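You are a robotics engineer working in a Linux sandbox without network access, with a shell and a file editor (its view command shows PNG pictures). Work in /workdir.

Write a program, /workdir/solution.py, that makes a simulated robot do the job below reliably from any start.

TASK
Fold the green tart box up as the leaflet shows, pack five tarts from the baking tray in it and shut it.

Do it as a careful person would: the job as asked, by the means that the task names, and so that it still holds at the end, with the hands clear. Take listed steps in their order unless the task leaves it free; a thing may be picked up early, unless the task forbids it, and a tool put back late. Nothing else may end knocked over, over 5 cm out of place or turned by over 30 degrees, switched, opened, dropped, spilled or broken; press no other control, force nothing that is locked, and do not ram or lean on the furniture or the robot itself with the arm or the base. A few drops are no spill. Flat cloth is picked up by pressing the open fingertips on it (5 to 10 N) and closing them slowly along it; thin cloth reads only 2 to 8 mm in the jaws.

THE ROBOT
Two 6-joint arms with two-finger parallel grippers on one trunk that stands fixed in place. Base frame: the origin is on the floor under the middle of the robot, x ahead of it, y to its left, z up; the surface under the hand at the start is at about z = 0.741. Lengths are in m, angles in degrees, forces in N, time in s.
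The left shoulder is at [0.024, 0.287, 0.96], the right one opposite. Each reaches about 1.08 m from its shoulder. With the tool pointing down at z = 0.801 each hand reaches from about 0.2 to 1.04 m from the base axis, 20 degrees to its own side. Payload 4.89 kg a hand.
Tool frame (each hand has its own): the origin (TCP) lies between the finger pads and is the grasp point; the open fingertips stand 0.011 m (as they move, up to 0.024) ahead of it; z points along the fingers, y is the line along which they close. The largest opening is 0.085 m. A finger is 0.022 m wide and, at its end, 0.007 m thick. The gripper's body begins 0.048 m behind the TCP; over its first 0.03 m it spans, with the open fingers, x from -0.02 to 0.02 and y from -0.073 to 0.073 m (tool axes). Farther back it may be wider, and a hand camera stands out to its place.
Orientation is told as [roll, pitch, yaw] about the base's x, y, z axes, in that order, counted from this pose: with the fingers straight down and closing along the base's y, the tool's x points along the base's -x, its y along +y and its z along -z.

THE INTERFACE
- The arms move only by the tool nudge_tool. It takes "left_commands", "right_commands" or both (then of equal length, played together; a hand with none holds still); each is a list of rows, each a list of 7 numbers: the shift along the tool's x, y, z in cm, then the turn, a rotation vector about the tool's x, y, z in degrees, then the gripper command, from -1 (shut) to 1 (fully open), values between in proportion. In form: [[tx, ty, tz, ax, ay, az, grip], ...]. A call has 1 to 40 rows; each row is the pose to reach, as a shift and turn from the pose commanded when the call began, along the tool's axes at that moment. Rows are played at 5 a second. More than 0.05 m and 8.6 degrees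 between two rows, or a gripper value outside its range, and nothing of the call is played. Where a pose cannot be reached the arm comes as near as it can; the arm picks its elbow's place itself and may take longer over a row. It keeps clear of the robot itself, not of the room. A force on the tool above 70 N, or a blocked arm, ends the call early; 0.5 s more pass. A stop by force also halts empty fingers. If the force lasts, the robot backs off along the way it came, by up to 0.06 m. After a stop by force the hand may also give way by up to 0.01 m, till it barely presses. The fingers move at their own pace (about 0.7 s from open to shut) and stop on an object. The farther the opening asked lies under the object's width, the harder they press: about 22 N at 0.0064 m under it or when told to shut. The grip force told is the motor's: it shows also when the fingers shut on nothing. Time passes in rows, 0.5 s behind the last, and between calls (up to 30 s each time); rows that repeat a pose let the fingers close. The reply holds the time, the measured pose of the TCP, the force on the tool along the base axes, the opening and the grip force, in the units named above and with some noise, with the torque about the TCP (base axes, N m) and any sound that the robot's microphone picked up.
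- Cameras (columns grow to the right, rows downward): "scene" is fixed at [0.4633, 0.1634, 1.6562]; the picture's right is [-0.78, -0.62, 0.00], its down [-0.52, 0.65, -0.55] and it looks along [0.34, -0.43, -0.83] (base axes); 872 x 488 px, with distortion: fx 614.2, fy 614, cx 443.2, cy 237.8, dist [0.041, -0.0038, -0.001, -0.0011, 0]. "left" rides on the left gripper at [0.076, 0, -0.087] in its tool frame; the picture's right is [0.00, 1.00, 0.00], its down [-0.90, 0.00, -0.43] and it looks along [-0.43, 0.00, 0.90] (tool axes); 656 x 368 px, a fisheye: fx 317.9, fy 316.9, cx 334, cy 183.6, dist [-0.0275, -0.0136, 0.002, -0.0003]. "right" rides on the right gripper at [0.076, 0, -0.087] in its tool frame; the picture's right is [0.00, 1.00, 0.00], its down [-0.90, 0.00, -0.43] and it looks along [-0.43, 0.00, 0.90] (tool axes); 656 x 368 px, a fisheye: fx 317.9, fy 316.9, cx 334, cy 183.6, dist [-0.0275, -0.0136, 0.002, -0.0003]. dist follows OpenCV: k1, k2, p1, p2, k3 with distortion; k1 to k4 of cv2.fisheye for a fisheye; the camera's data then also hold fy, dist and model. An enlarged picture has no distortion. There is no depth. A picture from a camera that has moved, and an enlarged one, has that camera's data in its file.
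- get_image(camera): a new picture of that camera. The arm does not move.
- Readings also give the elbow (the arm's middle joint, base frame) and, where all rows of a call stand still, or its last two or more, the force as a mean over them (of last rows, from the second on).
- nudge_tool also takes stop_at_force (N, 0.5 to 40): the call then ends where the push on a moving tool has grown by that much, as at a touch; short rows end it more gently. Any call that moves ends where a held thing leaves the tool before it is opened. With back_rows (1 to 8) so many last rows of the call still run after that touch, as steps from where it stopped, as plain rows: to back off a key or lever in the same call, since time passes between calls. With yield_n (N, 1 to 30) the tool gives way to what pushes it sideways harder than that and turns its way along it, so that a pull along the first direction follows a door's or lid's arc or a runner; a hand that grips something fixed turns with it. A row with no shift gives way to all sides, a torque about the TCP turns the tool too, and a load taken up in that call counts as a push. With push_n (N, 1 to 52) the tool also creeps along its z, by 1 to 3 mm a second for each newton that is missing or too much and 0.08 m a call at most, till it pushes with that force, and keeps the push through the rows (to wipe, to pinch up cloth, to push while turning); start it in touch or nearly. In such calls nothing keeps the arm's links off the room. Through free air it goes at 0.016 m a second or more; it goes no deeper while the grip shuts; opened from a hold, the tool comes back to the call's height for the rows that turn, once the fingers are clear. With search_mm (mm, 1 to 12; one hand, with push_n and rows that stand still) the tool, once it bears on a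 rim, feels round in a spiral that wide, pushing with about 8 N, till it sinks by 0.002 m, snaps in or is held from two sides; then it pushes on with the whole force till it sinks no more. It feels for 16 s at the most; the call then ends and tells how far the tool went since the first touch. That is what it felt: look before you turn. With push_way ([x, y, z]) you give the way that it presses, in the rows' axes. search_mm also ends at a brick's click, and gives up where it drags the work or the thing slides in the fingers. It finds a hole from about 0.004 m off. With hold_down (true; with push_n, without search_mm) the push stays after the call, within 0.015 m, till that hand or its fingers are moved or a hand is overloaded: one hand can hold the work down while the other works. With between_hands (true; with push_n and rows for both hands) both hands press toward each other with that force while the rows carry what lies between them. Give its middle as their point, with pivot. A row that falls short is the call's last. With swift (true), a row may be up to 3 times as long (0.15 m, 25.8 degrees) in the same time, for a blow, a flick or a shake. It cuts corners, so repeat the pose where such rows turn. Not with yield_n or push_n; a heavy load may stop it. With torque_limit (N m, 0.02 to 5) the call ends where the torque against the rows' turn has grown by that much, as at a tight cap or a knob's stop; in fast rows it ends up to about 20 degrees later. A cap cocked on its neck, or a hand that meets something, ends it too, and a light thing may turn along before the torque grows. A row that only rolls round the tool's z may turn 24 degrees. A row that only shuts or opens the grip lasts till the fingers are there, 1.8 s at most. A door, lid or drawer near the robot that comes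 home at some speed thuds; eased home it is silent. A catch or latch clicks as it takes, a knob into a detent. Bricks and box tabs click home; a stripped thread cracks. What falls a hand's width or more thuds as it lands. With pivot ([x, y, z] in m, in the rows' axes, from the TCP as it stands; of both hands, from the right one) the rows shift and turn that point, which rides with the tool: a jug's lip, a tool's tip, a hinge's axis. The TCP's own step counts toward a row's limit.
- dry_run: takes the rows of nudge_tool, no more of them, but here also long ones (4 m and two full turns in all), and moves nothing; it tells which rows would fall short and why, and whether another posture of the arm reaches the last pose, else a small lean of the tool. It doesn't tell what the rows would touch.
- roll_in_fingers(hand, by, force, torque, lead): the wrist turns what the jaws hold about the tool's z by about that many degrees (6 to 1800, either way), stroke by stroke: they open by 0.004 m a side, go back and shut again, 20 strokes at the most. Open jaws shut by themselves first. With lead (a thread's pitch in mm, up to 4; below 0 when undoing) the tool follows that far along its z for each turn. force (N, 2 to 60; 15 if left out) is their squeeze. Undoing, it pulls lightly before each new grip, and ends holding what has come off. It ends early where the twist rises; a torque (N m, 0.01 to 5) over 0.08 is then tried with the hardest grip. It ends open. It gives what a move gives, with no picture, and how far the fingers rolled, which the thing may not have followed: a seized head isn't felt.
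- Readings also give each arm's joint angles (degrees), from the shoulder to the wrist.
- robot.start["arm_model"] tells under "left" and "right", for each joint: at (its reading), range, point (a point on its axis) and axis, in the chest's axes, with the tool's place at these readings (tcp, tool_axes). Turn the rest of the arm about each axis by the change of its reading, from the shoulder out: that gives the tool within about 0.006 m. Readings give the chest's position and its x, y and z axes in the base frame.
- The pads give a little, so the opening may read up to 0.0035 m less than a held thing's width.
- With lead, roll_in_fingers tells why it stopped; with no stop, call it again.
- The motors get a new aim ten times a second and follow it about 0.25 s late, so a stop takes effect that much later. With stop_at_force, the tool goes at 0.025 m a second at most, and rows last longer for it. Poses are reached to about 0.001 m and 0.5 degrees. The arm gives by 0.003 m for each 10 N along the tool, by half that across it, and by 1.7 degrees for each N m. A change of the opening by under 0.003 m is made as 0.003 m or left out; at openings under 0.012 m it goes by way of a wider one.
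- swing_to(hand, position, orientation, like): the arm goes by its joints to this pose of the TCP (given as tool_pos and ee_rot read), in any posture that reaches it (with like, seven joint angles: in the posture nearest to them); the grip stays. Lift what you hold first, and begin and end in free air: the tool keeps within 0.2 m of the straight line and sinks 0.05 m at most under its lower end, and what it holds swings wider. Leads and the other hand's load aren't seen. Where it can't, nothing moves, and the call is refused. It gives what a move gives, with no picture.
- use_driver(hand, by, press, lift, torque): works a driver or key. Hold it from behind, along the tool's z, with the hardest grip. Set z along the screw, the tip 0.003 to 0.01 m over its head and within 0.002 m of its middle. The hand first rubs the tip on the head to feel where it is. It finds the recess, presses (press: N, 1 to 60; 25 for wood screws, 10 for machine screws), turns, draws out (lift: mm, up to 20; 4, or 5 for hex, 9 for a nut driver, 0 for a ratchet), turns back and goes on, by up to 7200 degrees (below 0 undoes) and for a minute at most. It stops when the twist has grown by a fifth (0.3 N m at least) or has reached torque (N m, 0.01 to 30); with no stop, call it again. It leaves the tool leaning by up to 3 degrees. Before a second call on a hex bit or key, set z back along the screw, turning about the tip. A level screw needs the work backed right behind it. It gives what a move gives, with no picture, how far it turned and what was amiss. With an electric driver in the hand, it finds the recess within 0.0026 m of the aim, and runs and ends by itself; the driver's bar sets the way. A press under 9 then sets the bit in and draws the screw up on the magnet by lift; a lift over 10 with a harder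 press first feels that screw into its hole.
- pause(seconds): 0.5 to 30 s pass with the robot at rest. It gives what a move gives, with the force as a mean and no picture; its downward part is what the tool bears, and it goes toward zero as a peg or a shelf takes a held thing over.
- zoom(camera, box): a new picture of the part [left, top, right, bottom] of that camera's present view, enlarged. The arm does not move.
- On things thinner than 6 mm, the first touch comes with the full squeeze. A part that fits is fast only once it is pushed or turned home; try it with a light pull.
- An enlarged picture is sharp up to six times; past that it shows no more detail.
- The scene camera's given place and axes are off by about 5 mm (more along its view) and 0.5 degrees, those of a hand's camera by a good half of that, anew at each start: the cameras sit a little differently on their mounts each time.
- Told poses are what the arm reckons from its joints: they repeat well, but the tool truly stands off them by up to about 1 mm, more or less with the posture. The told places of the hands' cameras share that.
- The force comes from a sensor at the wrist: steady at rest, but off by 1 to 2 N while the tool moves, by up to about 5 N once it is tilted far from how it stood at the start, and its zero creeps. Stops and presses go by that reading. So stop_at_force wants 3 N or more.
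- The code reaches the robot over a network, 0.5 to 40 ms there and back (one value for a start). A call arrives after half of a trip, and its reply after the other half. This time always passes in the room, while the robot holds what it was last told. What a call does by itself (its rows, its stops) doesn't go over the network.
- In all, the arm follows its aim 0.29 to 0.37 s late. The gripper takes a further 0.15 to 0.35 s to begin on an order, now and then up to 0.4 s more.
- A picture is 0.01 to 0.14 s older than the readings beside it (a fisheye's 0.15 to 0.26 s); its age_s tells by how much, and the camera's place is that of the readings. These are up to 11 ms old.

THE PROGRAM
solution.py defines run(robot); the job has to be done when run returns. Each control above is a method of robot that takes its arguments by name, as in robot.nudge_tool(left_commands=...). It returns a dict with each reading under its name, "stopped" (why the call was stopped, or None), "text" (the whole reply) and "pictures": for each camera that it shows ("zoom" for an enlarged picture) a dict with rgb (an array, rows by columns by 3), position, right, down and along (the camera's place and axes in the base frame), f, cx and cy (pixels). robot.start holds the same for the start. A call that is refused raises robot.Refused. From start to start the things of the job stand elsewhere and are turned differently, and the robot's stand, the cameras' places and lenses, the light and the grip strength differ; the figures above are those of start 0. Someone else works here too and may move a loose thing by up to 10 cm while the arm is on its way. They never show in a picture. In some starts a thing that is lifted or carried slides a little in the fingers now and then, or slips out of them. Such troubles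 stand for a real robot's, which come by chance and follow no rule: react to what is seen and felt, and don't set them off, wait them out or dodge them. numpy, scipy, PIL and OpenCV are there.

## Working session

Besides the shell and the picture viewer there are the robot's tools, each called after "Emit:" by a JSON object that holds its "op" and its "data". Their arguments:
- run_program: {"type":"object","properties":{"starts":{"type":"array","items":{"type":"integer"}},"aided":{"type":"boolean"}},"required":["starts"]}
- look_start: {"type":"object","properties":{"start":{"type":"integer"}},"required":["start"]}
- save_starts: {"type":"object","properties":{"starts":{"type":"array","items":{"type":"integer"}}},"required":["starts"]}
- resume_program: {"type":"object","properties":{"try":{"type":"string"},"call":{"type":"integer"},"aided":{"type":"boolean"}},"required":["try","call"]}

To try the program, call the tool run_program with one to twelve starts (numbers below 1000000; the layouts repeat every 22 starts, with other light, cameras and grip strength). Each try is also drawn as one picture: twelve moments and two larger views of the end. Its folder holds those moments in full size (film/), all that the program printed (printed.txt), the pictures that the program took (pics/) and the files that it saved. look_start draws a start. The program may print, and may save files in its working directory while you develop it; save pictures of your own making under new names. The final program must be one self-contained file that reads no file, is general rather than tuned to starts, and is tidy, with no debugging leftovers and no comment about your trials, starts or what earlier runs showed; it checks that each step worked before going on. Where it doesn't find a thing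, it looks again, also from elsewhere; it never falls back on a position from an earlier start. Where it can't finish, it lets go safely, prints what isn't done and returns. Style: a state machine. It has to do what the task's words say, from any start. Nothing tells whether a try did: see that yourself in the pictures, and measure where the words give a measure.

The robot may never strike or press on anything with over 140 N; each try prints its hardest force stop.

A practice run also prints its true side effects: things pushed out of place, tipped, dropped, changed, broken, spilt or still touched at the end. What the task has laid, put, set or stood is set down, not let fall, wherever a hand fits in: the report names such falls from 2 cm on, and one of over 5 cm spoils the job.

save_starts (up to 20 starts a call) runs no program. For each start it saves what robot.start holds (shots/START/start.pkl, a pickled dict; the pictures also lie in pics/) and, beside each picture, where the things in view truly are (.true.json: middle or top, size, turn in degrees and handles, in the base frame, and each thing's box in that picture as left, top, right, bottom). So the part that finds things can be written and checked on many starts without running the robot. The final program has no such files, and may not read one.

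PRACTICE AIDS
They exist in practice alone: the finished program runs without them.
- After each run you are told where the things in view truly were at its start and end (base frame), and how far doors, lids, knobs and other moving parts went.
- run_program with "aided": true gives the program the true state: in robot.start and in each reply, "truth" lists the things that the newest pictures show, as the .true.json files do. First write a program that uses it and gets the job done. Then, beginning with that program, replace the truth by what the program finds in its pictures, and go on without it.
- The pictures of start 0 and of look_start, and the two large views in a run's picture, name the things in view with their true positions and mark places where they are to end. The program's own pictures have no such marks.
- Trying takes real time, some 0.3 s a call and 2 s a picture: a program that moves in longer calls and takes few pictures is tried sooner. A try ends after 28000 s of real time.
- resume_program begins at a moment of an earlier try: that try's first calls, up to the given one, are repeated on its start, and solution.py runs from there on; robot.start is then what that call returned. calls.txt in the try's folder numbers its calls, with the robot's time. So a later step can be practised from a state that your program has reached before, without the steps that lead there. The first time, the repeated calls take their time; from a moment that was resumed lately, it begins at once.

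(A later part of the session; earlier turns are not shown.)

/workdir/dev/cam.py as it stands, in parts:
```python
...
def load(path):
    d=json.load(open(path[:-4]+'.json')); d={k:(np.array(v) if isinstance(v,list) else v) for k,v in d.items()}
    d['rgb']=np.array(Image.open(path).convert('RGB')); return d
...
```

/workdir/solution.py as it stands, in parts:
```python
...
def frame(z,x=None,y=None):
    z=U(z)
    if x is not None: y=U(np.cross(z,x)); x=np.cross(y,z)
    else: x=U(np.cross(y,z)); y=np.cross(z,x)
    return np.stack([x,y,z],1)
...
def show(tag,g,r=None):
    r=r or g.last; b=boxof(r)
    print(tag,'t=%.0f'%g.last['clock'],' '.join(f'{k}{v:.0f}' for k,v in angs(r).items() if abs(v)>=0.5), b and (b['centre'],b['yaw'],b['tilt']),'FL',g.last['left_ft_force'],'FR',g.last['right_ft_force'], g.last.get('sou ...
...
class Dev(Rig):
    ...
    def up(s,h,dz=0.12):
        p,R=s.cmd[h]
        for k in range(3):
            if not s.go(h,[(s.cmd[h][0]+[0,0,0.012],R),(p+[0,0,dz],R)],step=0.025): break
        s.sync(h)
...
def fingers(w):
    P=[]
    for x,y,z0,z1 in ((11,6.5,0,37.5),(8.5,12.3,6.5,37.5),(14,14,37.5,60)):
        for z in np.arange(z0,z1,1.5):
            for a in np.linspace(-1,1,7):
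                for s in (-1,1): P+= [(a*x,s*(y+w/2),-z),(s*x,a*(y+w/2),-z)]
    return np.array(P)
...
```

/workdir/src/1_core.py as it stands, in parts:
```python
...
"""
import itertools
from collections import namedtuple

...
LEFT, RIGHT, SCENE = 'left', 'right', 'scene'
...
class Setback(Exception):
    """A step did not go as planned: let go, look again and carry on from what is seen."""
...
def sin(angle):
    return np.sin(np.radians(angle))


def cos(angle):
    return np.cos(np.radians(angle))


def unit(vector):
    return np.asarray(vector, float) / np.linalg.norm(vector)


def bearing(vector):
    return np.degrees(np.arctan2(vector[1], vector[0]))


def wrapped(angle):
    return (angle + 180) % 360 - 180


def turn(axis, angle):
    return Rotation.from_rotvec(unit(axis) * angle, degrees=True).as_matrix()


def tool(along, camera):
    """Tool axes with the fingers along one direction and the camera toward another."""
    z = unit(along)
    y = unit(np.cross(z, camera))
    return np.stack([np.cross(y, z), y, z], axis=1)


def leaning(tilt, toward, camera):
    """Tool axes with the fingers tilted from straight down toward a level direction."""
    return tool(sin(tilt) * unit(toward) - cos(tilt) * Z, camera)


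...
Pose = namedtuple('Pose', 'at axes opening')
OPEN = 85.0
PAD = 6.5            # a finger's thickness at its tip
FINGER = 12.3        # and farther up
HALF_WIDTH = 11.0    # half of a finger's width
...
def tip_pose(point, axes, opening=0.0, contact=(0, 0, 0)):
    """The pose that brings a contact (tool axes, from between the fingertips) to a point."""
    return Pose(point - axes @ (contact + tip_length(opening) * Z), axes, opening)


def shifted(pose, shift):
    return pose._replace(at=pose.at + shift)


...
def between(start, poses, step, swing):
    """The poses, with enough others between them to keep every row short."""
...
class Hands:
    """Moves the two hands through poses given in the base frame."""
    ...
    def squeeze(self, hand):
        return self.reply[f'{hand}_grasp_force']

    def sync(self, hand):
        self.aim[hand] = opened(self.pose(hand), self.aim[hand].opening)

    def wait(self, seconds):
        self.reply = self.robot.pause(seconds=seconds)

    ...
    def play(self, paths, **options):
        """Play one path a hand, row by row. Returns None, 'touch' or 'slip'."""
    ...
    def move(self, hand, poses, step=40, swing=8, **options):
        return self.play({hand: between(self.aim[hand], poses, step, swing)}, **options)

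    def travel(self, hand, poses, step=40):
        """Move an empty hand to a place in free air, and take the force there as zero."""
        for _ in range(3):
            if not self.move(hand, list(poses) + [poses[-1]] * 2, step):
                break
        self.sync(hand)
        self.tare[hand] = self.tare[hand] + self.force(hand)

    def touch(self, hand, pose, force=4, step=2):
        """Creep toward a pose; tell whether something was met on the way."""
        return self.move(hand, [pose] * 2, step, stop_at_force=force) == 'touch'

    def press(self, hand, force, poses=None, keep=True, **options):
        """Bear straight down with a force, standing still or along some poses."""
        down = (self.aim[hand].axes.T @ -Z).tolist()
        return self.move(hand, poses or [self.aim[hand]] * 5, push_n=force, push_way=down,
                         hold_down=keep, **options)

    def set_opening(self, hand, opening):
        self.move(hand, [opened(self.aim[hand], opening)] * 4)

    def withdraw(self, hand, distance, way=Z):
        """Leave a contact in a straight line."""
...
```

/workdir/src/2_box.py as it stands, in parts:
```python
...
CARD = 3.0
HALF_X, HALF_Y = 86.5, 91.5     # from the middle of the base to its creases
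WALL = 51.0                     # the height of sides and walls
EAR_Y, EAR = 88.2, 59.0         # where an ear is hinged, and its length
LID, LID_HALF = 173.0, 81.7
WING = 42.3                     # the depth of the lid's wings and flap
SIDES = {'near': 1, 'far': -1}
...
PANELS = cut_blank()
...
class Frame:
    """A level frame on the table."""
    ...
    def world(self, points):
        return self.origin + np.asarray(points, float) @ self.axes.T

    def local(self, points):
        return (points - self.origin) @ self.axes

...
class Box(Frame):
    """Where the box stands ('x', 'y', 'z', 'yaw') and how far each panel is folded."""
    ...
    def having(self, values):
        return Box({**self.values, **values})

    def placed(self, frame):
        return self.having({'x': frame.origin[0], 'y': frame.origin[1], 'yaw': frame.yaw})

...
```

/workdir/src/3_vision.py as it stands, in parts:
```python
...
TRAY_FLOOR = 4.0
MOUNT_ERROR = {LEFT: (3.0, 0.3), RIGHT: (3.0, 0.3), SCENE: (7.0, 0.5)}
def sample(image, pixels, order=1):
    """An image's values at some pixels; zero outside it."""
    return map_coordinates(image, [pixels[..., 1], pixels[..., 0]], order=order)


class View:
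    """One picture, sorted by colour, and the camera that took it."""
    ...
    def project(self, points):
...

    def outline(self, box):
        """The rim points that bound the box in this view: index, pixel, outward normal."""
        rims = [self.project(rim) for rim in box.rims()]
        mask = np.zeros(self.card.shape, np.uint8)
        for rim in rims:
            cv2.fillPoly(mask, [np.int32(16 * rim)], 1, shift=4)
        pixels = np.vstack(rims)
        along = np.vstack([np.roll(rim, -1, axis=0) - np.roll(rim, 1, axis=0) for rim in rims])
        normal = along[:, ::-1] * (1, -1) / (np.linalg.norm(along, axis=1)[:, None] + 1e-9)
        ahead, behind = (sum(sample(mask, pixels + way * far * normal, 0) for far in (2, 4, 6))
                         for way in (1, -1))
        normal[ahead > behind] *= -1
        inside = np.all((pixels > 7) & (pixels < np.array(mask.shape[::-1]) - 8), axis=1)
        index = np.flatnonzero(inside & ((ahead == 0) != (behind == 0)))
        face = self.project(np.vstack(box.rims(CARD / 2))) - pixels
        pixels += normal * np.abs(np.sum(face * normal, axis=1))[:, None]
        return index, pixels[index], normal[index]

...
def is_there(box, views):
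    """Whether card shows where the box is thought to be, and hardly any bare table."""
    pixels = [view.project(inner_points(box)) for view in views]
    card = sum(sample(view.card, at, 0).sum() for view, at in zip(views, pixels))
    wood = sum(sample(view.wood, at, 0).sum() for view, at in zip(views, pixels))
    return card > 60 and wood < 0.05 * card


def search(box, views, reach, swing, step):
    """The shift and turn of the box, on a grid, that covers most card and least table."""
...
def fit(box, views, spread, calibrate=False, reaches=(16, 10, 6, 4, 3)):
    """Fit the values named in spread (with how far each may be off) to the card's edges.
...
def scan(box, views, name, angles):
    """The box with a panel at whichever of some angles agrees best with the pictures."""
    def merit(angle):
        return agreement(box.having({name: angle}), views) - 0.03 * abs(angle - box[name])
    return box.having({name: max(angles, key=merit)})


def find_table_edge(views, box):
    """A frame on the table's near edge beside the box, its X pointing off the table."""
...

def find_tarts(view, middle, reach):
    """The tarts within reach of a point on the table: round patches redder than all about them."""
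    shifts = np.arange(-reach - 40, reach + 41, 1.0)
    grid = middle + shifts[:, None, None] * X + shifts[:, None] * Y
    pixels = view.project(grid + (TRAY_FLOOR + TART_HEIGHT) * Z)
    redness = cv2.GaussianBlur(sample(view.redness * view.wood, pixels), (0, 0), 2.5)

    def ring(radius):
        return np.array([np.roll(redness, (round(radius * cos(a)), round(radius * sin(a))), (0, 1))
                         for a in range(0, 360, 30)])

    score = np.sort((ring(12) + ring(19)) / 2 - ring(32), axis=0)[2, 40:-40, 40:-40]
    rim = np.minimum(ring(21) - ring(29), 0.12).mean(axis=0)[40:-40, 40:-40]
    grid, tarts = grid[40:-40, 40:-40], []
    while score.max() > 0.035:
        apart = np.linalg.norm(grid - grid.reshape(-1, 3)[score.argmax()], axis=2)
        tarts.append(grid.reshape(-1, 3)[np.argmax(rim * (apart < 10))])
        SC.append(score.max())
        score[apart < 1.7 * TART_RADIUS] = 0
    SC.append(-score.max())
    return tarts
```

View /tmp/m.png

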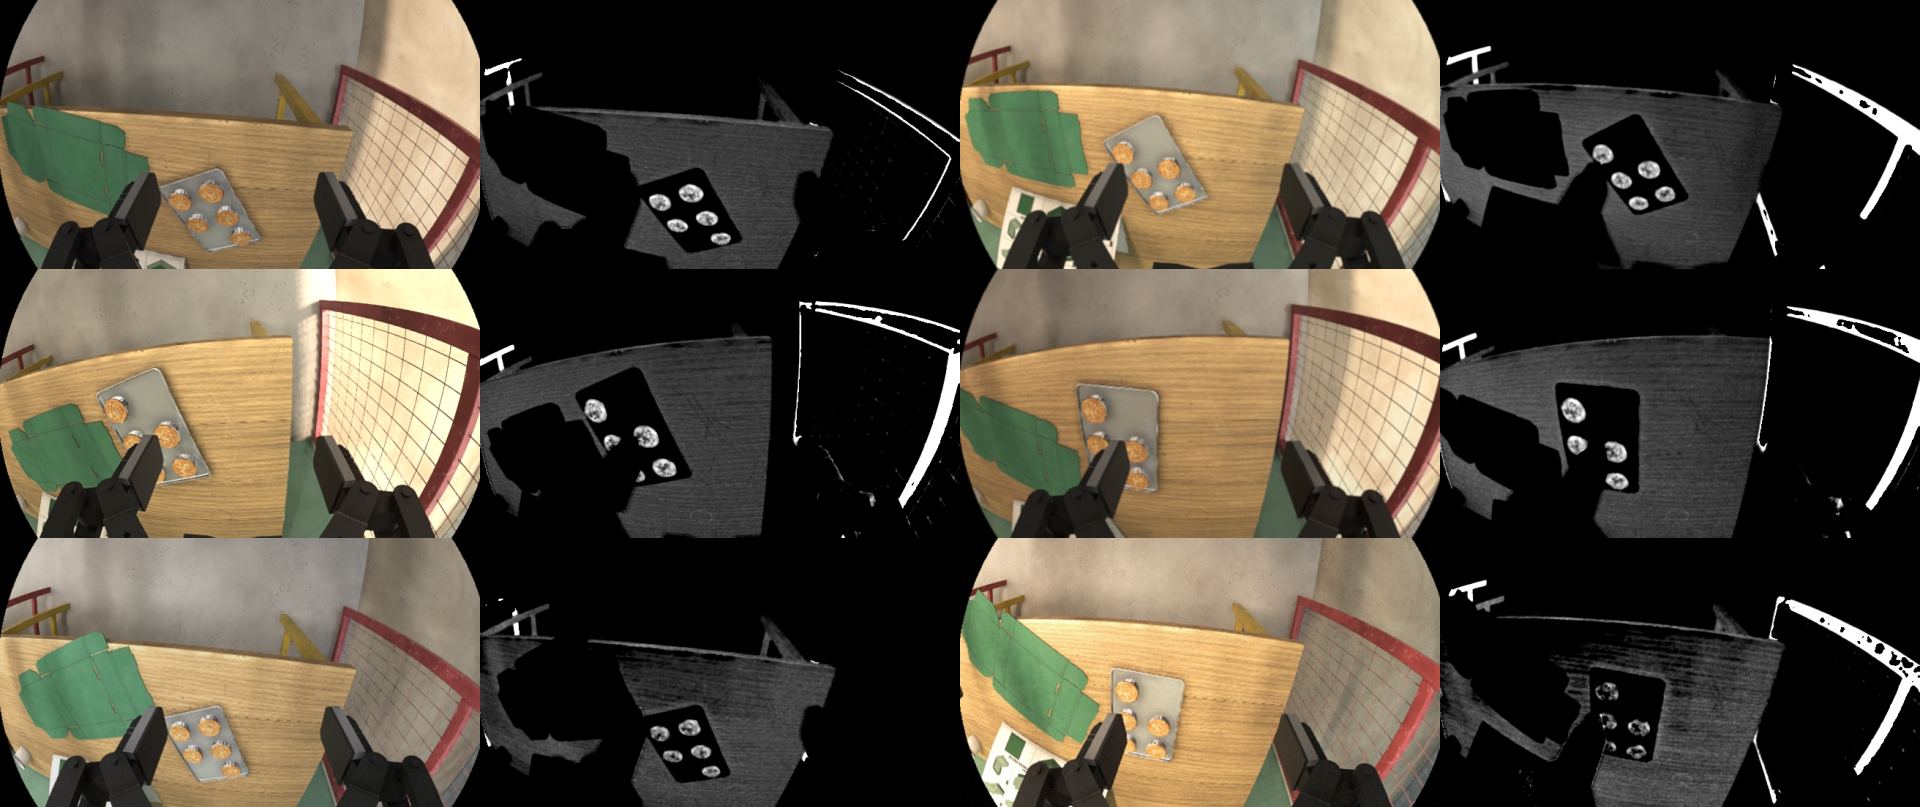

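```bash
cd /workdir; python3 - <<'E'
import re
s=open('src/1_core.py').read()
s=s.replace("import itertools\nfrom collections import namedtuple","from collections import Counter, namedtuple")
a=s.index("    def travel("); b=s.index("    def touch(")
s=s[:a]+'''    def travel(self, **ways):
        """Move empty hands to places in free air, and take the forces there as zero."""
        for _ in range(3):
            paths = {hand: between(self.aim[hand], poses, 40, 8) for hand, poses in ways.items()}
            count = max(map(len, paths.values())) + 2
            if not self.play({hand: path + path[-1:] * (count - len(path))
                              for hand, path in paths.items()}):
                break
        for hand in ways:
            self.sync(hand)
            self.tare[hand] = self.tare[hand] + self.force(hand)

'''+s[b:]
open('src/1_core.py','w').write(s)

s=open('src/2_box.py').read()
s+='''def shut_fingers():
    """Points on the outside of the shut fingers, in tool axes from their tip."""
    blocks = ((HALF_WIDTH, PAD, 0, 37.5), (8.5, FINGER, 6.5, 37.5), (14, 14, 37.5, 60))
    return np.array([point for x, y, low, high in blocks for z in np.arange(low, high, 1.5)
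                     for share in np.linspace(-1, 1, 7) for sign in (-1, 1)
                     for point in ((share * x, sign * y, -z), (sign * x, share * y, -z))])


class Crease:
    """A spot on a panel's hinge, in some frame. The panel folds from outward to inward."""

    FINGERS = shut_fingers()

    def __init__(self, frame, spot, outward, inward, length, half_span):
        self.frame, self.spot = frame, np.array(spot, float)
        self.outward, self.inward = outward, inward
        self.length, self.half_span = length, half_span

    def along(self, angle):
        return cos(angle) * self.outward + sin(angle) * self.inward

    def back(self, angle, radius):
        """A point on the back of the panel."""
        return self.spot + radius * self.along(angle) + CARD / 2 * self.along(angle - 90)

    def push(self, angle, radius, axes):
        """The pose in which the shut fingers just touch the back of the panel."""
        tip, normal = radius * self.along(angle), self.along(angle + 90)
        points = tip + self.FINGERS @ axes.T
        over = ((points @ self.along(angle) < self.length)
                & (np.abs(points @ np.cross(self.outward, self.inward)) < self.half_span))
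        depth = (points[over] @ normal).max() + CARD / 2
        return self.frame.pose(self.spot + tip - depth * normal, axes)


'''
open('src/2_box.py','w').write(s)

s=open('src/3_vision.py').read()
a=s.index("def find_tarts")
s=s[:a]+'''def find_clutter(view, frame):
    """Points of the table in front of the box, in a frame, that the tray or the like covers."""
    grid = np.arange(-170, 90, 2)[:, None, None] * X + np.arange(-480, -90, 2)[:, None] * Y
    pixels = view.project(frame.world(grid))
    grey = sample(view.backdrop * (1 - view.wood), pixels, 0) * view.clear_of_fingers(pixels)
    return grid[cv2.morphologyEx(np.uint8(grey), cv2.MORPH_OPEN, np.ones((4, 4))) > 0]


'''+s[a:].replace("        SC.append(score.max())\n","").replace("    SC.append(-score.max())\n","")
s=s.replace('''    def outline(self, box):''','''    def clear_of_fingers(self, pixels):
        """Whether pixels of a hand's camera lie above where its fingers can show."""
        return pixels[..., 1] < self.picture['cy'] + 32

    def outline(self, box):''')
open('src/3_vision.py','w').write(s)
E
cat > src/4_job.py <<'E'
# ---------------------------------------------------------------- the job

INSET = 100.0                    # the middle of the base is kept this far from the table's edge
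LEFTMOST = -160.0                # and no farther left than this, for the right arm's reach
LEFT_MOUNT = np.array([60.0, 420.0, 960.0])
UPRIGHT = tool(-Z, X)            # fingers down, camera toward the robot
ACROSS = tool(-Z, Y)             # fingers down, camera toward the lid
FROM_FRONT = leaning(40, Y, -Y)
FROM_BACK = leaning(35, -Y, Y)


class Bench:
    """What is known of the table and the box, and the moves that all steps share."""

    def __init__(self, robot):
        self.robot, self.hands = robot, Hands(robot)
        self.mounts = {camera: np.zeros(6) for camera in MOUNT_ERROR}
        self.box = self.edge = None
        self.seen = {}

    def view(self, camera):
        picture = self.robot.get_image(camera=camera)['pictures'][camera]
        self.seen[camera] = View(camera, picture, self.mounts[camera])
        return self.seen[camera]

    def expect(self, angles):
        self.box = self.box.having(angles)

    def look(self, cameras=(LEFT, RIGHT, SCENE), doubts=()):
        """Find the box anew; the panels in doubt may stand at any angle. Returns its shift."""
        views = [self.view(camera) for camera in cameras]
        for lost in (False, True):
            box = search(self.box, views, (140, 140), 45, 10) if lost else self.box
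            box = fit(box, views, self.slack(box))
            for name in doubts:
                box = scan(box, views, name, range(0, 121, 4))
            box = fit(box, views, self.slack(box), reaches=(5, 3))
            if is_there(box, views):
                corners = [(0, -HALF_Y, 0), (0, HALF_Y, 0)]
                shift = np.linalg.norm(box.world(corners) - self.box.world(corners), axis=1).max()
                self.box = box
                return shift
        raise Setback('the box is not seen')

    @staticmethod
    def slack(box):
        return {'x': 10, 'y': 10, 'yaw': 4, **{name: 4 for name in PANELS if box[name]}}

    def require(self, name, low, high):
        if not low <= self.box[name] <= high:
            raise Setback(f'the {name} stands at {self.box[name]:.0f} degrees')

    def lane(self):
        """The frame that the box would have if it stood square to the table's edge."""
        return self.edge.beside(-INSET, self.edge.local(self.box.origin)[1])

    def park(self):
        """Bring both hands up, to where their cameras see the box and the table before it."""
        lane, ways = self.lane(), {}
        for hand, y in ((LEFT, -220), (RIGHT, 190)):
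            goal = lane.pose((-10, y, 290), UPRIGHT, OPEN)
            aim = self.hands.aim[hand]
            ways[hand] = [shifted(aim, max(goal.at[2] - 110 - aim.at[2], 0) * Z), goal]
        self.hands.travel(**ways)

    def hover(self, hand, point, axes, opening=0.0):
        """Bring a hand near its work, and see that the box is still where it was."""
        self.hands.travel(**{hand: [self.box.pose(point, axes, opening)]})
        if self.look((LEFT, RIGHT)) > 20:
            raise Setback('the box has moved')

    def hold(self, hand, x, y, axes, opening, force):
        """Hold the base down with one hand."""
        self.hover(hand, (x, y, 100), axes, opening)
        if not self.hands.touch(hand, self.box.pose((x, y, 18), axes, opening), 12, 5):
            self.hands.touch(hand, self.box.pose((x, y, 0), axes, opening), 5, 3)
        if self.box.local(self.hands.tip(hand))[2] > 25:
            raise Setback('something is in the way over the base')
        self.hands.press(hand, force)
        if self.look((LEFT, RIGHT)) > 20:
            raise Setback('the box has moved')

    def workplace(self):
        """Where the box should stand: square to the table's edge, and clear of the tray."""
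        lane = self.lane()
        x, y, _ = find_clutter(self.seen[LEFT], lane).T
        middle, corners = (240, 180) if self.box['front wall'] < 30 else (135, 120)
        clear = y + np.where(np.abs(x) < 105, middle, corners)
        return lane.beside(y=clear.max(initial=lane.origin[1] - LEFTMOST))

    def square_up(self):
        """Bring the box to its workplace unless it stands there. Needs a look from the park."""
        for _ in range(6):
            goal = self.workplace()
            x, y, _ = goal.local(self.box.origin)
            if abs(x) < 9 and -10 < y < 22 and abs(wrapped(self.box.yaw - goal.yaw)) < 4:
                return
            if self.box['near side'] > 60:
                self.carry(goal)
            else:
                self.drag(goal)
            self.park()
            self.look()
        raise Setback('the box does not come to its workplace')

    def drag(self, goal):
        """Slide the blank under two fingertips. It only turns while it slides: hence a detour."""
        spot = (0, HALF_Y + WALL / 2, CARD)
        self.hover(RIGHT, spot + 90 * Z, ACROSS, OPEN)
        self.hands.move(RIGHT, [self.box.pose(spot + 12 * Z, ACROSS, OPEN)] * 2)
        self.hands.touch(RIGHT, self.box.pose(spot - 5 * Z, ACROSS, OPEN), 5, 3)
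        start, end = self.hands.aim[RIGHT], goal.pose(spot, ACROSS, OPEN)
        end.at[2] = start.at[2]
        swing = wrapped(goal.yaw - self.box.yaw)
        detour = Pose((start.at + end.at) / 2 + min(2.5 * abs(swing), 80) * goal.axes[:, 1],
                      turn(Z, swing / 2) @ start.axes, OPEN)
        self.hands.press(RIGHT, 14, [start] * 6 + [detour, end], keep=False, step=10, swing=3)
        self.hands.withdraw(RIGHT, 30)
        self.box = self.box.placed(goal)

    def take_side(self):
        """Take the near side between the right hand's fingers. Returns where, and how."""
        axes = turn(Y, 90 - min(self.box['near side'] + 5, 90)) @ leaning(20, -Y, Y)
        self.hover(RIGHT, (HALF_X + 8, 20, 100), axes, 50)
        spot = np.array([HALF_X, 20, 20]) - 20 * axes[0, 2] * X
        self.hands.move(RIGHT, [self.box.pose(spot - 45 * axes[:, 2], axes, 50)] * 2)
        if self.hands.touch(RIGHT, self.box.pose(spot, axes, 50), 8, 5):
            raise Setback('the fingers do not get round the near side')
        self.clasp(RIGHT, 1, 6)
        return spot, axes

    def clasp(self, hand, thinnest, thickest):
        self.hands.set_opening(hand, 0)
        if not thinnest < self.hands.pose(hand).opening < thickest:
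            raise Setback(f'the {hand} hand has not got the card')

    def firmly(self, hand, poses, **options):
        """Move a hand that holds something."""
        if self.hands.move(hand, poses, **options) == 'slip':
            raise Setback(f'the {hand} hand lost its hold')

    def carry(self, goal):
        spot, axes = self.take_side()
        self.firmly(RIGHT, [goal.pose(spot, axes)] * 2, step=10, swing=3)
        self.box = self.box.placed(goal)
        self.hands.set_opening(RIGHT, 36)
        self.hands.withdraw(RIGHT, 60)

    def let_go(self):
        """Open what holds card, and draw both hands back along their fingers."""
        for hand in (LEFT, RIGHT):
            self.hands.sync(hand)
            pose = self.hands.pose(hand)
            if 1 < pose.opening < 55:
                self.hands.set_opening(hand, pose.opening + 14)
            self.hands.withdraw(hand, 70, -pose.axes[:, 2])


E
cat > src/5_steps.py <<'E'
# Where the tarts go, in packing order, and how far the fingers lean to reach each place.
SLOTS = ((-36, 48, 30), (36, 48, 30), (0, 4, 25), (-36, -40, 20), (36, -40, 20))


class Job(Bench):
    """The state machine. Each state ends with the hands parked and a look at its result."""

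    STATES = ('survey', 'raise_sides', 'fold_back_ears', 'fold_front_ears', 'raise_front_wall',
              'roll_front_wall', 'fold_lid', 'pack_tarts', 'shut_lid')
    TRIES = 4

    def __init__(self, robot):
        super().__init__(robot)
        self.to_do = list(self.STATES)
        self.setbacks = Counter()

    def run(self):
        shaken = False
        while self.to_do and self.setbacks[self.to_do[0]] < self.TRIES:
            state = self.to_do[0]
            try:
                if shaken:
                    self.recover(state)
                self.enter(state)
                self.to_do.pop(0)
                shaken = False
            except (Setback, self.robot.Refused) as trouble:
                print(f'{state}: {trouble}')
                self.setbacks[state] += 1
                shaken = True
        if self.to_do:
            self.let_go()
            print('Not done:', ', '.join(self.to_do).replace('_', ' '))
        else:
            print('Done: the box is folded, holds five tarts and is shut.')

    def enter(self, state):
        getattr(self, state)()

    def recover(self, state):
        self.let_go()
        if self.edge:
            self.park()
            self.look()

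    # -- finding things

    def survey(self):
        """Find the blank and the table, and learn how the cameras sit on their mounts."""
        hands, spread = self.hands, {'x': 30, 'y': 30, 'yaw': 10}
        views = [self.view(camera) for camera in (LEFT, RIGHT, SCENE)]
        box = search(Box({'x': 780, 'y': -150, 'z': 741, 'yaw': 180}), views, (200, 400), 90, 20)
        middle = box.world((0, 80, 0))[1]
        views = []
        for camera in (-Y, Y):
            hands.travel(**{hand: [Pose(np.array([x, middle + y, 1020]), tool(-Z, way), OPEN)
                                   for way in (-X, camera)]
                            for hand, x, y in ((LEFT, 680, 370), (RIGHT, 700, -30))})
            views += [self.view(LEFT), self.view(RIGHT)]
        views.append(self.view(SCENE))
        box = fit(search(box, views, (140, 140), 45, 10), views, {**spread, 'z': 10}, True)
        if not all(is_there(box, pair) for pair in (views[:2], views[2:])):
            raise Setback('the blank is not seen')
        hands.travel(right=[box.pose((0, 40, 230), UPRIGHT)])
        views.append(self.view(RIGHT))
        hands.travel(right=[box.pose((0, 40, 25), UPRIGHT)])
        if not hands.touch(RIGHT, box.pose((0, 40, -12), UPRIGHT)):
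            raise Setback('the blank is not felt')
        box = box.having({'z': hands.tip(RIGHT)[2] - CARD})
        hands.withdraw(RIGHT, 30)
        self.box = fit(box, views, spread, True, (6, 4, 3, 3))
        self.edge = find_table_edge(views[:4], self.box)
        self.park()
        self.look()

    # -- leaflet step 2: the sides

    def raise_sides(self):
        for name, sx in SIDES.items():
            if self.box[f'{name} side'] < 70:
                self.square_up()
                self.hold(LEFT, -30 * sx, -40, FROM_FRONT, 50, 35)
                self.raise_side(f'{name} side', sx)
                self.hands.withdraw(LEFT, 70)
                self.expect({f'{name} side': 88})
                self.park()
                self.look(doubts=[f'{name} side'])
                self.require(f'{name} side', 70, 105)

    def raise_side(self, name, sx):
        """Fold a side well past upright, so that it springs back to upright.

        The near side juts out over the table's edge, where a leaning finger gets under it.
        """
        box, hands = self.box, self.hands
        crease = Crease(box, (sx * HALF_X, -10, CARD / 2), sx * X, Z, WALL, 70)
        lean, lowest = (35, -np.inf) if sx > 0 else (0, self.pry_up(crease))

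        def under(angle, radius):
            axes = leaning(np.interp(angle, (0, 70), (lean, 0)), -crease.outward, Y)
            point = np.maximum(crease.back(angle, radius), (-np.inf, -np.inf, lowest + 14))
            return box.pose(point, axes, contact=(0, -sx * FINGER, -14))

        if lean:
            hands.travel(right=[shifted(under(0, WALL + 20), 90 * Z), under(0, WALL + 20)])
        hands.move(RIGHT, [under(angle, np.interp(angle, (15, 60), (WALL - 4, WALL - 1)))
                           for angle in range(0, 91, 5)], step=8)
        fold = [crease.push(angle, 37, ACROSS) for angle in range(66, 163, 6)]
        hands.move(RIGHT, fold[4:] + fold[-1:] * 27)
        hands.move(RIGHT, fold[::-2] + [shifted(fold[0], 80 * Z)])

    def pry_up(self, crease):
        """Lift the edge of a side off the table by a fingertip's friction, till it stays ajar.

        Returns the height at which the fingertip just clears the table.
        """
        box, hands = self.box, self.hands
        corner = (0, -crease.outward[0] * PAD, 0)

        def at(out, height):
            return box.pose(crease.spot * (1, 1, 0) + out * crease.outward + height * Z,
                            ACROSS, contact=corner)

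        for depth in (0, 0.8, -0.6, 0.4):
            hands.travel(right=[at(WALL + 5, 80), at(WALL + 5, 80), at(WALL + 5, 6)])
            hands.touch(RIGHT, at(WALL + 5, -4), 3, 1)
            table = min(box.local(hands.tip(RIGHT))[2], 0.8) - depth
            hands.move(RIGHT, [at(WALL + 4, table + 0.3)] * 2)
            hands.touch(RIGHT, at(WALL - 9, table), 4, 1)
            felt = (box.local(hands.tip(RIGHT, corner)) - crease.spot) @ crease.outward - WALL
            felt = np.clip(felt, -2.5, 1)

            def on_edge(angle, overlap):
                point = crease.back(angle, WALL - overlap) - crease.spot
                return at(point @ crease.outward + felt, point[2] + table + 1)

            hands.move(RIGHT, [on_edge(-1, 3.5), on_edge(-1, 4.5)]
                       + [on_edge(angle, min(6.5, 4.5 + angle / 5)) for angle in range(3, 46, 5)])
            if np.linalg.norm(hands.force(RIGHT)) > 4:
                hands.move(RIGHT, [on_edge(*stage) for stage in
                                   ((30, 5), (22, 1), (18, -5), (15, -12), (2, -12))], step=8)
                return table + 0.7
        raise Setback('the fingertip slips off the edge of the side')

    # -- leaflet step 3: the ears

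    def fold_back_ears(self):
        self.square_up()
        self.hold(LEFT, 0, -60, FROM_FRONT, 50, 20)
        self.fold_ears('back', 1, RIGHT, ACROSS, LEFT)

    def fold_front_ears(self):
        self.square_up()
        self.hold(RIGHT, 0, 45, FROM_BACK, 0, 20)
        self.fold_ears('front', -1, LEFT, leaning(28, Y - X, X - Y), RIGHT)

    def fold_ears(self, end, sy, hand, axes, holder):
        names = {side: f'{side} {end} ear' for side in ('far', 'near')}
        for side, name in names.items():
            if self.box[name] < 60:
                self.fold_ear(side, sy, hand, axes)
                self.expect({name: 80})
        self.hands.withdraw(holder, 70)
        self.park()
        self.look(doubts=names.values())
        for name in names.values():
            self.require(name, 60, 125)

    def fold_ear(self, side, sy, hand, axes):
        sx, angle = SIDES[side], self.box[f'{side} side']
        wall = Crease(self.box, (sx * HALF_X, sy * EAR_Y, CARD / 2), sx * X, Z, WALL, 0)
        crease = Crease(self.box, wall.spot + 24 * wall.along(angle), sy * Y,
                        wall.along(angle + 90), EAR, 25)
        fold = [crease.push(angle, 40, axes) for angle in np.linspace(-55, 155, 29)]
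        self.hands.travel(**{hand: [shifted(fold[0], 80 * Z)] * 2 + [fold[0]]})
        self.hands.move(hand, fold + fold[-1:] * 4)
        self.hands.move(hand, fold[:15:-2] + [shifted(fold[16], 80 * Z)])

    # -- leaflet step 4: the front wall

    def raise_front_wall(self):
        """Tip the box up by its near side, put a finger under the wall's end and fold it up."""
        hands, axes = self.hands, leaning(40, Y, Y)
        self.square_up()
        spot, grip = self.take_side()
        wedge = [self.box.pose((45, y, z), axes, contact=(-HALF_WIDTH, 0, 0))
                 for y, z in ((-250, 120), (-250, 50), (-212, 5), (-203, 2))]
        hands.travel(left=wedge[:2])
        self.firmly(RIGHT, [self.box.pose(spot + (-4, 0, 40), grip)], step=10)
        hands.move(LEFT, wedge[2:], step=12)
        self.firmly(RIGHT, [self.box.pose(spot + (0, 0, 8), grip)], step=10)
        hands.set_opening(RIGHT, 50)
        hands.withdraw(RIGHT, 70)
        self.hold(RIGHT, 0, 30, FROM_BACK, 40, 25)
        crease = Crease(self.box, (45, -HALF_Y, CARD / 2), -Y, Z, WALL, 70)
        fold = [self.box.pose(crease.back(*stage), axes, contact=(HALF_WIDTH, 0, 0)) for stage in
                ((20, 92), (35, 80), (50, 65), (70, 44), (85, 40), (90, 40), (60, 60), (30, 80))]
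        hands.move(LEFT, fold[:6] + fold[5:6] * 10, step=8)
        hands.move(LEFT, fold[6:] + [self.box.pose((45, -220, 70), axes)], step=20)
        self.expect({'front wall': 42})
        hands.withdraw(RIGHT, 70)
        self.park()
        self.look(doubts=['front wall'])
        self.require('front wall', 30, 95)

    # -- leaflet steps 5 and 6: the wall top and the inner wall

    def roll_front_wall(self):
        """Roll the wall over the ears, push its tabs into their slots and press them home."""
        hands = self.hands
        self.square_up()
        self.hold(RIGHT, 0, 30, FROM_BACK, 40, 45)
        self.straighten_sides()

        def finger(y, z, tilt, face):
            axes = turn(Y, 20) @ leaning(tilt, Y, -Y)
            return self.box.pose((0, y, z), axes, contact=(-face * HALF_WIDTH, -PAD, 0))

        hands.travel(left=[finger(-200, 125, 15, 1), finger(-200, 80, 15, 1)])
        path = [finger(y, z, 15, 1) for y, z in
                ((-185, 52), (-150, 62), (-125, 75), (-105, 85), (-95, 90))]
        top = Crease(self.box, (0, -HALF_Y, WALL + CARD / 2), Z, Y, WALL, 70)
        path += [finger(*top.back(angle, 44)[1:], 15 - angle / 6, 1) for angle in range(10, 91, 10)]
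        inner = Crease(self.box, top.spot + 6.8 * Y, Y, -Z, WALL, 70)
        path += [finger(*inner.back(angle, radius)[1:], -angle / 20, -1) for angle, radius in
                 ((0, 22), (15, 28), (30, 33), (45, 35), (60, 35), (70, 35))]
        hands.move(LEFT, path, step=5)
        hands.move(LEFT, [finger(y, z, -8, -1) for y, z in
                          ((-69, 15), (-72, 15), (-78, 17), (-87, 21), (-108, 20))],
                   step=1.5, stop_at_force=32)
        hands.move(LEFT, [finger(y, z, 0, -1) for y, z in ((-68, 20), (-52, 50), (-56, 110))],
                   step=10)
        self.expect({'front wall': 90, 'wall top': 80, 'inner wall': 100})
        hands.travel(left=[finger(-80, 120, 0, 0)])
        self.look(doubts=['front wall'])
        self.require('front wall', 80, 100)
        hands.travel(left=[finger(-EAR_Y, 65, 0, 0)])
        hands.touch(LEFT, finger(-EAR_Y, 45, 0, 0), 5)
        for force in (15, 28, 42):
            if hands.clicks < 2:
                hands.press(LEFT, force, [hands.aim[LEFT]] * 12)
        hands.withdraw(LEFT, 50)
        hands.withdraw(RIGHT, 70)
        self.expect({'wall top': 90, 'inner wall': 90, 'near front ear': 90, 'far front ear': 90})
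        self.park()
        self.look(doubts=['front wall'])
        self.require('front wall', 80, 100)

    def straighten_sides(self):
        """Push both sides upright, so that the ears' tops lie under the wall top's crease."""
        axes = tool((-0.3, 0.5, -1), -Y)
        for sx in (-1, 1):
            above, beside, against = (self.box.pose((sx * x - 3, -50, z), axes)
                                      for x, z in ((118, 115), (118, 35), (92, 35)))
            self.hands.travel(left=[above, above, beside])
            self.hands.move(LEFT, [against] * 4 + [beside, above], step=8)

    # -- leaflet steps 7 and 8: the back wall, the wings and the flap

    def lid_grip(self, wall, lid, flap=0.0, depth=157.5, opening=0.0, pitch=0.0):
        """The right hand's pose on the lid's end, its fingertips depth from the lid's hinge."""
        def way(angle):
            return cos(angle) * Y + sin(angle) * Z

        end = (0, HALF_Y, CARD / 2) + WALL * way(wall) + LID * way(wall + lid)
        along = way(wall + lid + flap)
        return self.pitched(pitch, end + (depth - LID) * along, tool(-along, X), opening)

    def pitched(self, pitch, point, axes, opening):
        """A pose on the box while that is tipped up on its front edge."""
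        pivot, tip = (0, -HALF_Y - CARD / 2, 0), turn(X, pitch)
        return self.box.pose(pivot + tip @ np.subtract(point, pivot), tip @ axes, opening)

    def fold_lid(self):
        self.square_up()
        self.take_lid()
        self.raise_back_wall()
        self.fold_wings()
        self.fold_flap()
        self.park()
        self.look(doubts=['back wall', 'lid'])

    def take_lid(self):
        """Tip the box up by its front wall, so that the right hand gets round the lid's end."""
        hands, axes = self.hands, leaning(20, -X, X)

        def wall_grip(pitch, opening=0.0):
            return self.pitched(pitch, (0, -EAR_Y, 25), axes, opening)

        self.hover(LEFT, (20, -EAR_Y, 100), axes, 40)
        if hands.touch(LEFT, wall_grip(0, 40), 8, 5):
            raise Setback('the fingers do not get round the front wall')
        self.clasp(LEFT, 6, 14)
        hands.travel(right=[self.lid_grip(0, 0, depth=265, opening=60, pitch=30)])
        self.firmly(LEFT, [wall_grip(pitch) for pitch in range(0, 31, 3)])
        grip = self.lid_grip(0, 0, opening=60, pitch=30)
        if hands.touch(RIGHT, self.lid_grip(0, 0, opening=60, pitch=29.2), 8, 5):
            raise Setback("the fingers do not get round the lid's end")
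        hands.move(RIGHT, [grip])
        self.clasp(RIGHT, 1, 6)
        lowered = range(0, 31, 3)
        if hands.play({LEFT: [wall_grip(30 - angle) for angle in lowered],
                       RIGHT: [self.lid_grip(0.3 * angle, 0.8 * angle, pitch=30 - angle)
                               for angle in lowered]}):
            raise Setback('the box slipped out of the fingers')
        self.expect({'back wall': 10, 'lid': 23})
        hands.set_opening(LEFT, 40)
        hands.withdraw(LEFT, 80)

    def raise_back_wall(self):
        """Swing the lid up while pulling on it, so that the back wall's crease does the folding."""
        hands = self.hands
        self.hold(LEFT, 0, 50, leaning(35, Y, X), 0, 30)
        for start, end, rest in ((33, 50, 4), (50, 70, 4), (70, 90, 4), (90, 105, 20)):
            swing = [self.lid_grip(angle - 20, 20) for angle in np.linspace(start, end, 8)]
            self.firmly(RIGHT, swing + swing[-1:] * rest,
                        push_n=10, push_way=[0, 0, -1], hold_down=True)
        self.firmly(RIGHT, [self.lid_grip(80, 22)] + [self.lid_grip(68, 22)] * 2)
        hands.sync(RIGHT)
        self.firmly(RIGHT, [self.lid_grip(68, 22)] * 2)
        self.expect({'back wall': 68, 'lid': 22})
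        hands.withdraw(LEFT, 120, unit(Z - 0.5 * Y))

    def fold_wings(self):
        """With the lid held upright, turn each wing toward the left hand, which folds it."""
        home, lid_y = self.box, HALF_Y + WALL * cos(68)
        self.fold_wing('near', home.beside(y=lid_y))
        for x, y, yaw in ((-30, 35, 10), (-90, 20, 50), (-90, -20, 78)):
            lid = home.beside(x, lid_y + y, yaw)
            self.box = self.box.placed(lid.beside(y=-lid_y))
            self.firmly(RIGHT, [self.lid_grip(68, 22)], step=20, swing=5)
        self.fold_wing('far', lid)
        self.hands.travel(left=[home.pose((60, -260, 260), UPRIGHT)])
        for x, y, yaw in ((-90, 20, 50), (-30, 35, 10), (0, 20, 0)):
            self.box = self.box.placed(home.beside(x, lid_y + y, yaw).beside(y=-lid_y))
            self.firmly(RIGHT, [self.lid_grip(68, 22)], step=20, swing=5)

    def fold_wing(self, side, lid):
        sx = SIDES[side]
        crease = Crease(lid, (sx * LID_HALF, 0, 166), sx * X, -Y, WING, 70)

        def push(angle, back=0):
            heading = np.interp(angle, (0, 160), (20, 55))
            pose = crease.push(angle, 30, tool((-sx * cos(heading), sin(heading), -0.6), -Z))
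            return shifted(pose, -back * pose.axes[:, 2])

        self.hands.travel(left=[push(-20, 80), push(-20)])
        self.hands.move(LEFT, [push(angle) for angle in np.linspace(-10, 90, 12)])
        self.hands.move(LEFT, [push(angle) for angle in np.linspace(98, 174, 12)] + [push(174)] * 26)
        self.hands.move(LEFT, [push(angle) for angle in np.linspace(174, 75, 10)] + [push(75, 80)])
        self.hands.travel(left=[push(120, 200)])
        self.expect({f'{side} wing': 94})

    def fold_flap(self):
        """Slide the grip onto the flap and bend that. It is left short of square: its spring
        against the inner wall is what keeps the lid shut."""
        hands = self.hands
        hands.move(RIGHT, [self.lid_grip(68, 22, opening=10)] * 2
                   + [self.lid_grip(68, 22, depth=183, opening=10)])
        self.clasp(RIGHT, 1, 6)
        bend = ((40, 10, 10), (15, 20, 30), (5, 25, 60), (0, 25, 90)) + ((0, 25, 115),) * 3
        self.firmly(RIGHT, [self.lid_grip(*stage, depth=183) for stage in bend], step=20)
        ease = ((0, 25, 90), (5, 25, 60), (30, 20, 55), (50, 20, 55))
        self.firmly(RIGHT, [self.lid_grip(*stage, depth=183) for stage in ease], step=20)
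        hands.set_opening(RIGHT, 60)
        hands.withdraw(RIGHT, 80, -hands.aim[RIGHT].axes[:, 2])
        self.expect({'back wall': 37, 'lid': 8, 'flap': 58})

    # -- packing

    def pack_tarts(self):
        self.square_up()
        for _ in range(10):
            tarts = find_tarts(self.seen[LEFT], self.box.world((-110, -200, 0)), 330)
            places = [self.box.local(tart)[:2] for tart in tarts]
            free = [slot for slot in SLOTS
                    if all(np.linalg.norm(place - slot[:2]) > 15 for place in places)]
            if not free:
                return
            loose = [tart for tart, place in zip(tarts, places)
                     if all(np.linalg.norm(place - slot[:2]) > 15 for slot in SLOTS)]
            if not loose:
                raise Setback('no more tarts are seen')
            self.pack_tart(min(loose, key=lambda tart: np.linalg.norm(tart - self.box.origin)),
                           *free[0])
            self.park()
            self.look((LEFT, RIGHT))
        raise Setback('the tarts do not stay in the fingers')

    def pack_tart(self, tart, x, y, tilt):
        hands = self.hands
        heading = turn(Z, max(bearing(tart - LEFT_MOUNT) - 25, -90)) @ X
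        axes, height = leaning(tilt, heading, heading), 8 + HALF_WIDTH * sin(tilt)
        hands.travel(left=[tip_pose(tart + 90 * Z, axes, OPEN)])
        near = find_tarts(self.view(LEFT), tart, 20)
        if not near:
            return
        tart = near[0]
        hands.travel(left=[tip_pose(tart + 42 * Z, axes, 62)])
        hands.touch(LEFT, tip_pose(tart + height * Z, axes, 62), 4, 3)
        grip = tip_pose(tart + height * Z, axes, 42.5)
        hands.move(LEFT, [tip_pose(tart + height * Z, axes, 52)] * 2 + [grip] * 4)
        over = [self.box.pose((x, spot, height + z), leaning(tilt, Y, Y), 42.5)
                for spot, z in ((-135, 60), (y, 60), (y, 10), (y, CARD - TRAY_FLOOR))]
        if not hands.move(LEFT, [shifted(grip, 34 * Z)] + over[:3], step=12, swing=5):
            hands.touch(LEFT, over[3], 4, 3)
        hands.move(LEFT, [tip_pose(hands.tip(LEFT), hands.aim[LEFT].axes, 57)] * 4)
        hands.withdraw(LEFT, 60)

    # -- leaflet step 9: the lid

    def shut_lid(self):
        """Stand the back wall up, roll the finger over its top and so bring the lid down.

        The left hand keeps the box from sliding, and then tucks the flap in behind the front wall.
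        """
        hands = self.hands
        self.square_up()

        def behind(y, z, tilt, contact=(0, 0, 0)):
            return self.box.pose((0, y, z), leaning(tilt, Y, X), contact=contact)

        def rolled(tilt, back=0):
            return behind(HALF_Y + back, 53, tilt, (0, FINGER, -14))

        def front(y, z):
            return self.box.pose((0, y, z), FROM_FRONT, contact=(-HALF_WIDTH, 0, 0))

        hands.travel(right=[behind(250, 330, 0), behind(340, 200, -50)])
        self.hover(LEFT, (0, -110, 110), FROM_FRONT)
        hands.travel(left=[front(-105, 45), front(-94, 38)], right=[behind(320, 40, -50)])
        wall = Crease(self.box, (0, HALF_Y, CARD / 2), Y, Z, WALL, 70)
        lift = [behind(*wall.back(angle, 40)[1:], np.interp(angle, (15, 92), (-50, -25)), (0, PAD, 0))
                for angle in np.linspace(25, 94, 13)]
        hands.move(RIGHT, [behind(220, 50, -50), behind(140, 12, -50), lift[0]], step=15)
        hands.move(RIGHT, lift + lift[-1:] * 15)
        hands.move(RIGHT, [rolled(tilt) for tilt in range(-10, 34, 4)] + [rolled(34)] * 10)
        hands.move(LEFT, [front(-115, 38), front(-115, 102)], step=20)
        hands.move(LEFT, [front(-95, 102), front(-85, 98), front(-78, 94)] + [front(-74, 92)] * 8,
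                   step=4)
        shares = np.linspace(0, 1, 14)
        hands.play({LEFT: [front(-74 - 7 * share, 92 - 30 * share) for share in shares],
                    RIGHT: [rolled(34 + 15 * share) for share in shares]})
        hands.move(LEFT, [front(-110, 69), front(-200, 120)], step=20)
        hands.move(RIGHT, [rolled(57)] * 3, swing=1.5, stop_at_force=20)
        hands.wait(6)
        hands.move(RIGHT, [rolled(45, 0.5), rolled(30, 0.5), rolled(10, 16)], swing=3)
        hands.withdraw(RIGHT, 100)
        self.expect({'back wall': 90, 'lid': 90, 'flap': 90, 'near wing': 90, 'far wing': 90})
        self.park()
        self.look(doubts=['lid'])
        self.require('lid', 85, 100)


def run(robot):
    Job(robot).run()
E
cat > dev/hook.py <<'E'


# ================= development hook (not part of the final program)
import pickle, os, sys, traceback, time as _t
np.set_printoptions(precision=1, suppress=True, linewidth=200)
_AB={'right side':'near side','left side':'far side','right front ear':'near front ear','left front ear':'far front ear','right back ear':'near back ear','left back ear':'far back ear','right lid wing':'near wing','left lid wing':'far wing','lid flap':'flap'}
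_SH={'near side':'NS','far side':'FS','near front ear':'NF','far front ear':'FF','near back ear':'NB','far back ear':'FB','front wall':'FW','wall top':'WT','inner wall':'IW','back wall':'BW','lid':'LID','near wing':'NW','far wing':'FWG','flap':'FL'}
_PIV={'near side':(86.5,0),'far side':(-86.5,0),'front wall':(0,-91.5),'back wall':(0,91.5)}
_log=open('log.txt','w',buffering=1); _print=print
def print(*a): _print(*a); _print('>>',*a,file=_log)
def log(*a): _print(*a,file=_log)
class _Spy:
    def __init__(s,r,n=0): s._r=r; s.n=n; s.start=r.start; s.Refused=r.Refused; s.A={}; s.pose=None; s.job=None; s.tarts=[]; s.tilt=0; s.eat(r.start)
    def eat(s,r):
        T=r.get('truth') or []; P=[];Q=[]; b=None; ch=[]
        for t in T:
            k=t['name'][15:]; k=_AB.get(k,k)
            if 'now' in t:
                if abs(t['now']-s.A.get(k,0))>=1.5: ch.append('%s%.0f'%(_SH[k],t['now']))
                s.A[k]=t['now']
            if k in _PIV: P.append(_PIV[k]);Q.append(t['pivot'][:2])
            if t['name']=='green tart box': b=t; P.append((0,0));Q.append(t['centre'][:2])
        tt=[t for t in T if t['name']=='tart']
        if tt: s.tarts=1000*np.array([t['centre'] for t in tt])
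        if b:
            P=np.array(P,float);Q=1000*np.array(Q); yaw=b['yaw']; s.tilt=b['tilt']
            if len(P)>3:
                a=(P-P.mean(0))@[1,1j];q=(Q-Q.mean(0))@[1,1j]; yaw=np.degrees(np.angle((q*a.conj()).sum()))
            s.pose=Frame(np.r_[Q.mean(0)-turn(Z,yaw)[:2,:2]@P.mean(0),1000*b['centre'][2]-1.5],yaw%360)
        return ch
    def __getattr__(s,k):
        f=getattr(s._r,k)
        def call(**kw):
            s.n+=1; r=f(**kw); ch=s.eat(r); j=s.job
            fr=[x for x in traceback.extract_stack()[:-1] if hasattr(Job,x.name) and x.name not in('run','enter','view','firmly')]
            o='%d %s:%d'%(s.n,fr[-1].name,fr[-1].lineno) if fr else str(s.n)
            if k=='nudge_tool' and j and j.box:
                h=Hands.__new__(Hands); h.reply=r; h.tare=j.hands.tare; B=s.pose or j.box
                for hand in (LEFT,RIGHT):
                    if hand+'_commands' in kw: o+=' %s(%.1f %.1f %.1f)w%.1f/%.1f F(%.0f %.0f %.0f)'%(hand[0].upper(),*B.local(h.tip(hand))[:2],h.tip(hand)[2]-j.box['z'],h.pose(hand).opening,h.squeeze(hand),*(h.force(hand)@B.axes))
                if s.pose: o+=' d(%.0f %.0f %.0f t%d)'%(*j.box.local(B.origin)[:2],wrapped(B.yaw-j.box.yaw),s.tilt)
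            if k!='get_image' or ch: log(o,*ch,(r.get('stopped') or '')[:60].replace('the push on the tool','').split(',')[0],r.get('heard') or '')
            return r
        return call
def _patch(cls,name):
    def deco(new):
        old=getattr(cls,name); setattr(cls,name,lambda self,*a,**k: new(old,self,*a,**k))
    return deco
@_patch(Hands,'fell_short')
def _(old,self,hand,d):
    if d>8: print('SHORT',self.robot.n,hand,'%.0f'%d)
    log('SHORT',hand,self.pose(hand).at-self.aim[hand].at,self.reply[hand+'_joint angles'],[l for l in self.reply['text'].split('\n') if not l.startswith(('left','right','chest','clock'))]); return old(self,hand,d)
@_patch(Bench,'look')
def _(old,self,*a,**k):
    s=self.robot; before=dict(self.box.values)
    try: return old(self,*a,**k)
    finally:
        pickle.dump((before,self.box.values,self.mounts,dict(s.A),s.pose and (*s.pose.origin,s.pose.yaw),a,{q:list(v) for q,v in k.items()}),open('look_%03d.pkl'%s.n,'wb'))
        o='  LOOK %d (%.0f %.0f %.1f)'%(s.n,*self.box.origin[:2],self.box.yaw)
        if s.pose: o+=' err(%.1f %.1f %.1f|%.1f)'%(*s.pose.local(self.box.origin),wrapped(self.box.yaw-s.pose.yaw))
        log(o,*['%s%.0f'%(_SH[n],self.box[n])+('/%.0f'%s.A[n] if n in s.A else '') for n in _SH if (abs(self.box[n]-s.A[n])>3 if n in s.A else self.box[n])])
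class _Halt(BaseException): pass
def _mark(self,tag):
    d={k:v for k,v in self.__dict__.items() if k not in('robot','hands','box','edge','seen')}
    H=self.hands
    pickle.dump((d,self.box and self.box.values,self.edge and (self.edge.origin,self.edge.yaw),{c:v.picture for c,v in self.seen.items()},{h:tuple(p) for h,p in H.aim.items()},H.tare,{k:v for k,v in H.reply.items() if k!='pictures'},H.clicks),open('state_%03d.pkl'%self.robot.n,'wb'))
    log('=====',tag,self.robot.n,'t=%.0f'%H.reply['clock'],*['%s%.0f'%(_SH[n],v) for n,v in self.robot.A.items() if abs(v)>0.9])
@_patch(Job,'enter')
def _(old,self,state):
    _mark(self,state)
    if state==STOP: raise _Halt
    return old(self,state)
def run(robot):
    spy=_Spy(robot,RESUME[1] if RESUME else 0); t0=_t.time()
    if RESUME:
        d,box,edge,pics,aim,tare,reply,clicks=pickle.load(open('/workdir/runs/%s/state_%03d.pkl'%RESUME,'rb'))
        spy.start=reply; job=Job(spy); state=d['to_do'][0]; job.__dict__.update(d); job.box=Box(box); job.edge=Frame(*edge)
        job.to_do=list(Job.STATES)[list(Job.STATES).index(state):]; job.setbacks=Counter()
        job.seen={c:View(c,p,job.mounts[c]) for c,p in pics.items()}; job.hands.aim={h:Pose(*p) for h,p in aim.items()}; job.hands.tare=tare; job.hands.clicks=clicks
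    else: job=Job(spy)
    spy.job=job
    if TRIES: job.TRIES=TRIES
    try: job.run()
    except _Halt: pass
    _mark(job,'end'); print('calls',spy.n,'real %.0f'%(_t.time()-t0),*['%s%.0f'%(_SH[n],v) for n,v in spy.A.items() if abs(v)>0.9])
E
cat > dev/build.sh <<'E'
#!/bin/bash
# usage: dev/build.sh [STOP_STATE|-] [TRIES|0] [RUN CALL]
cd /workdir; cat src/[1-9]_*.py dev/hook.py > solution.py
echo "STOP='$1'; TRIES=${2:-0}" >> solution.py
if [ -n "$3" ]; then echo "RESUME=('$3',$4)" >> solution.py; else echo "RESUME=None" >> solution.py; fi
python3 -m py_compile solution.py
E
chmod +x dev/build.sh; dev/build.sh - 1
```

```text
(no output)
```

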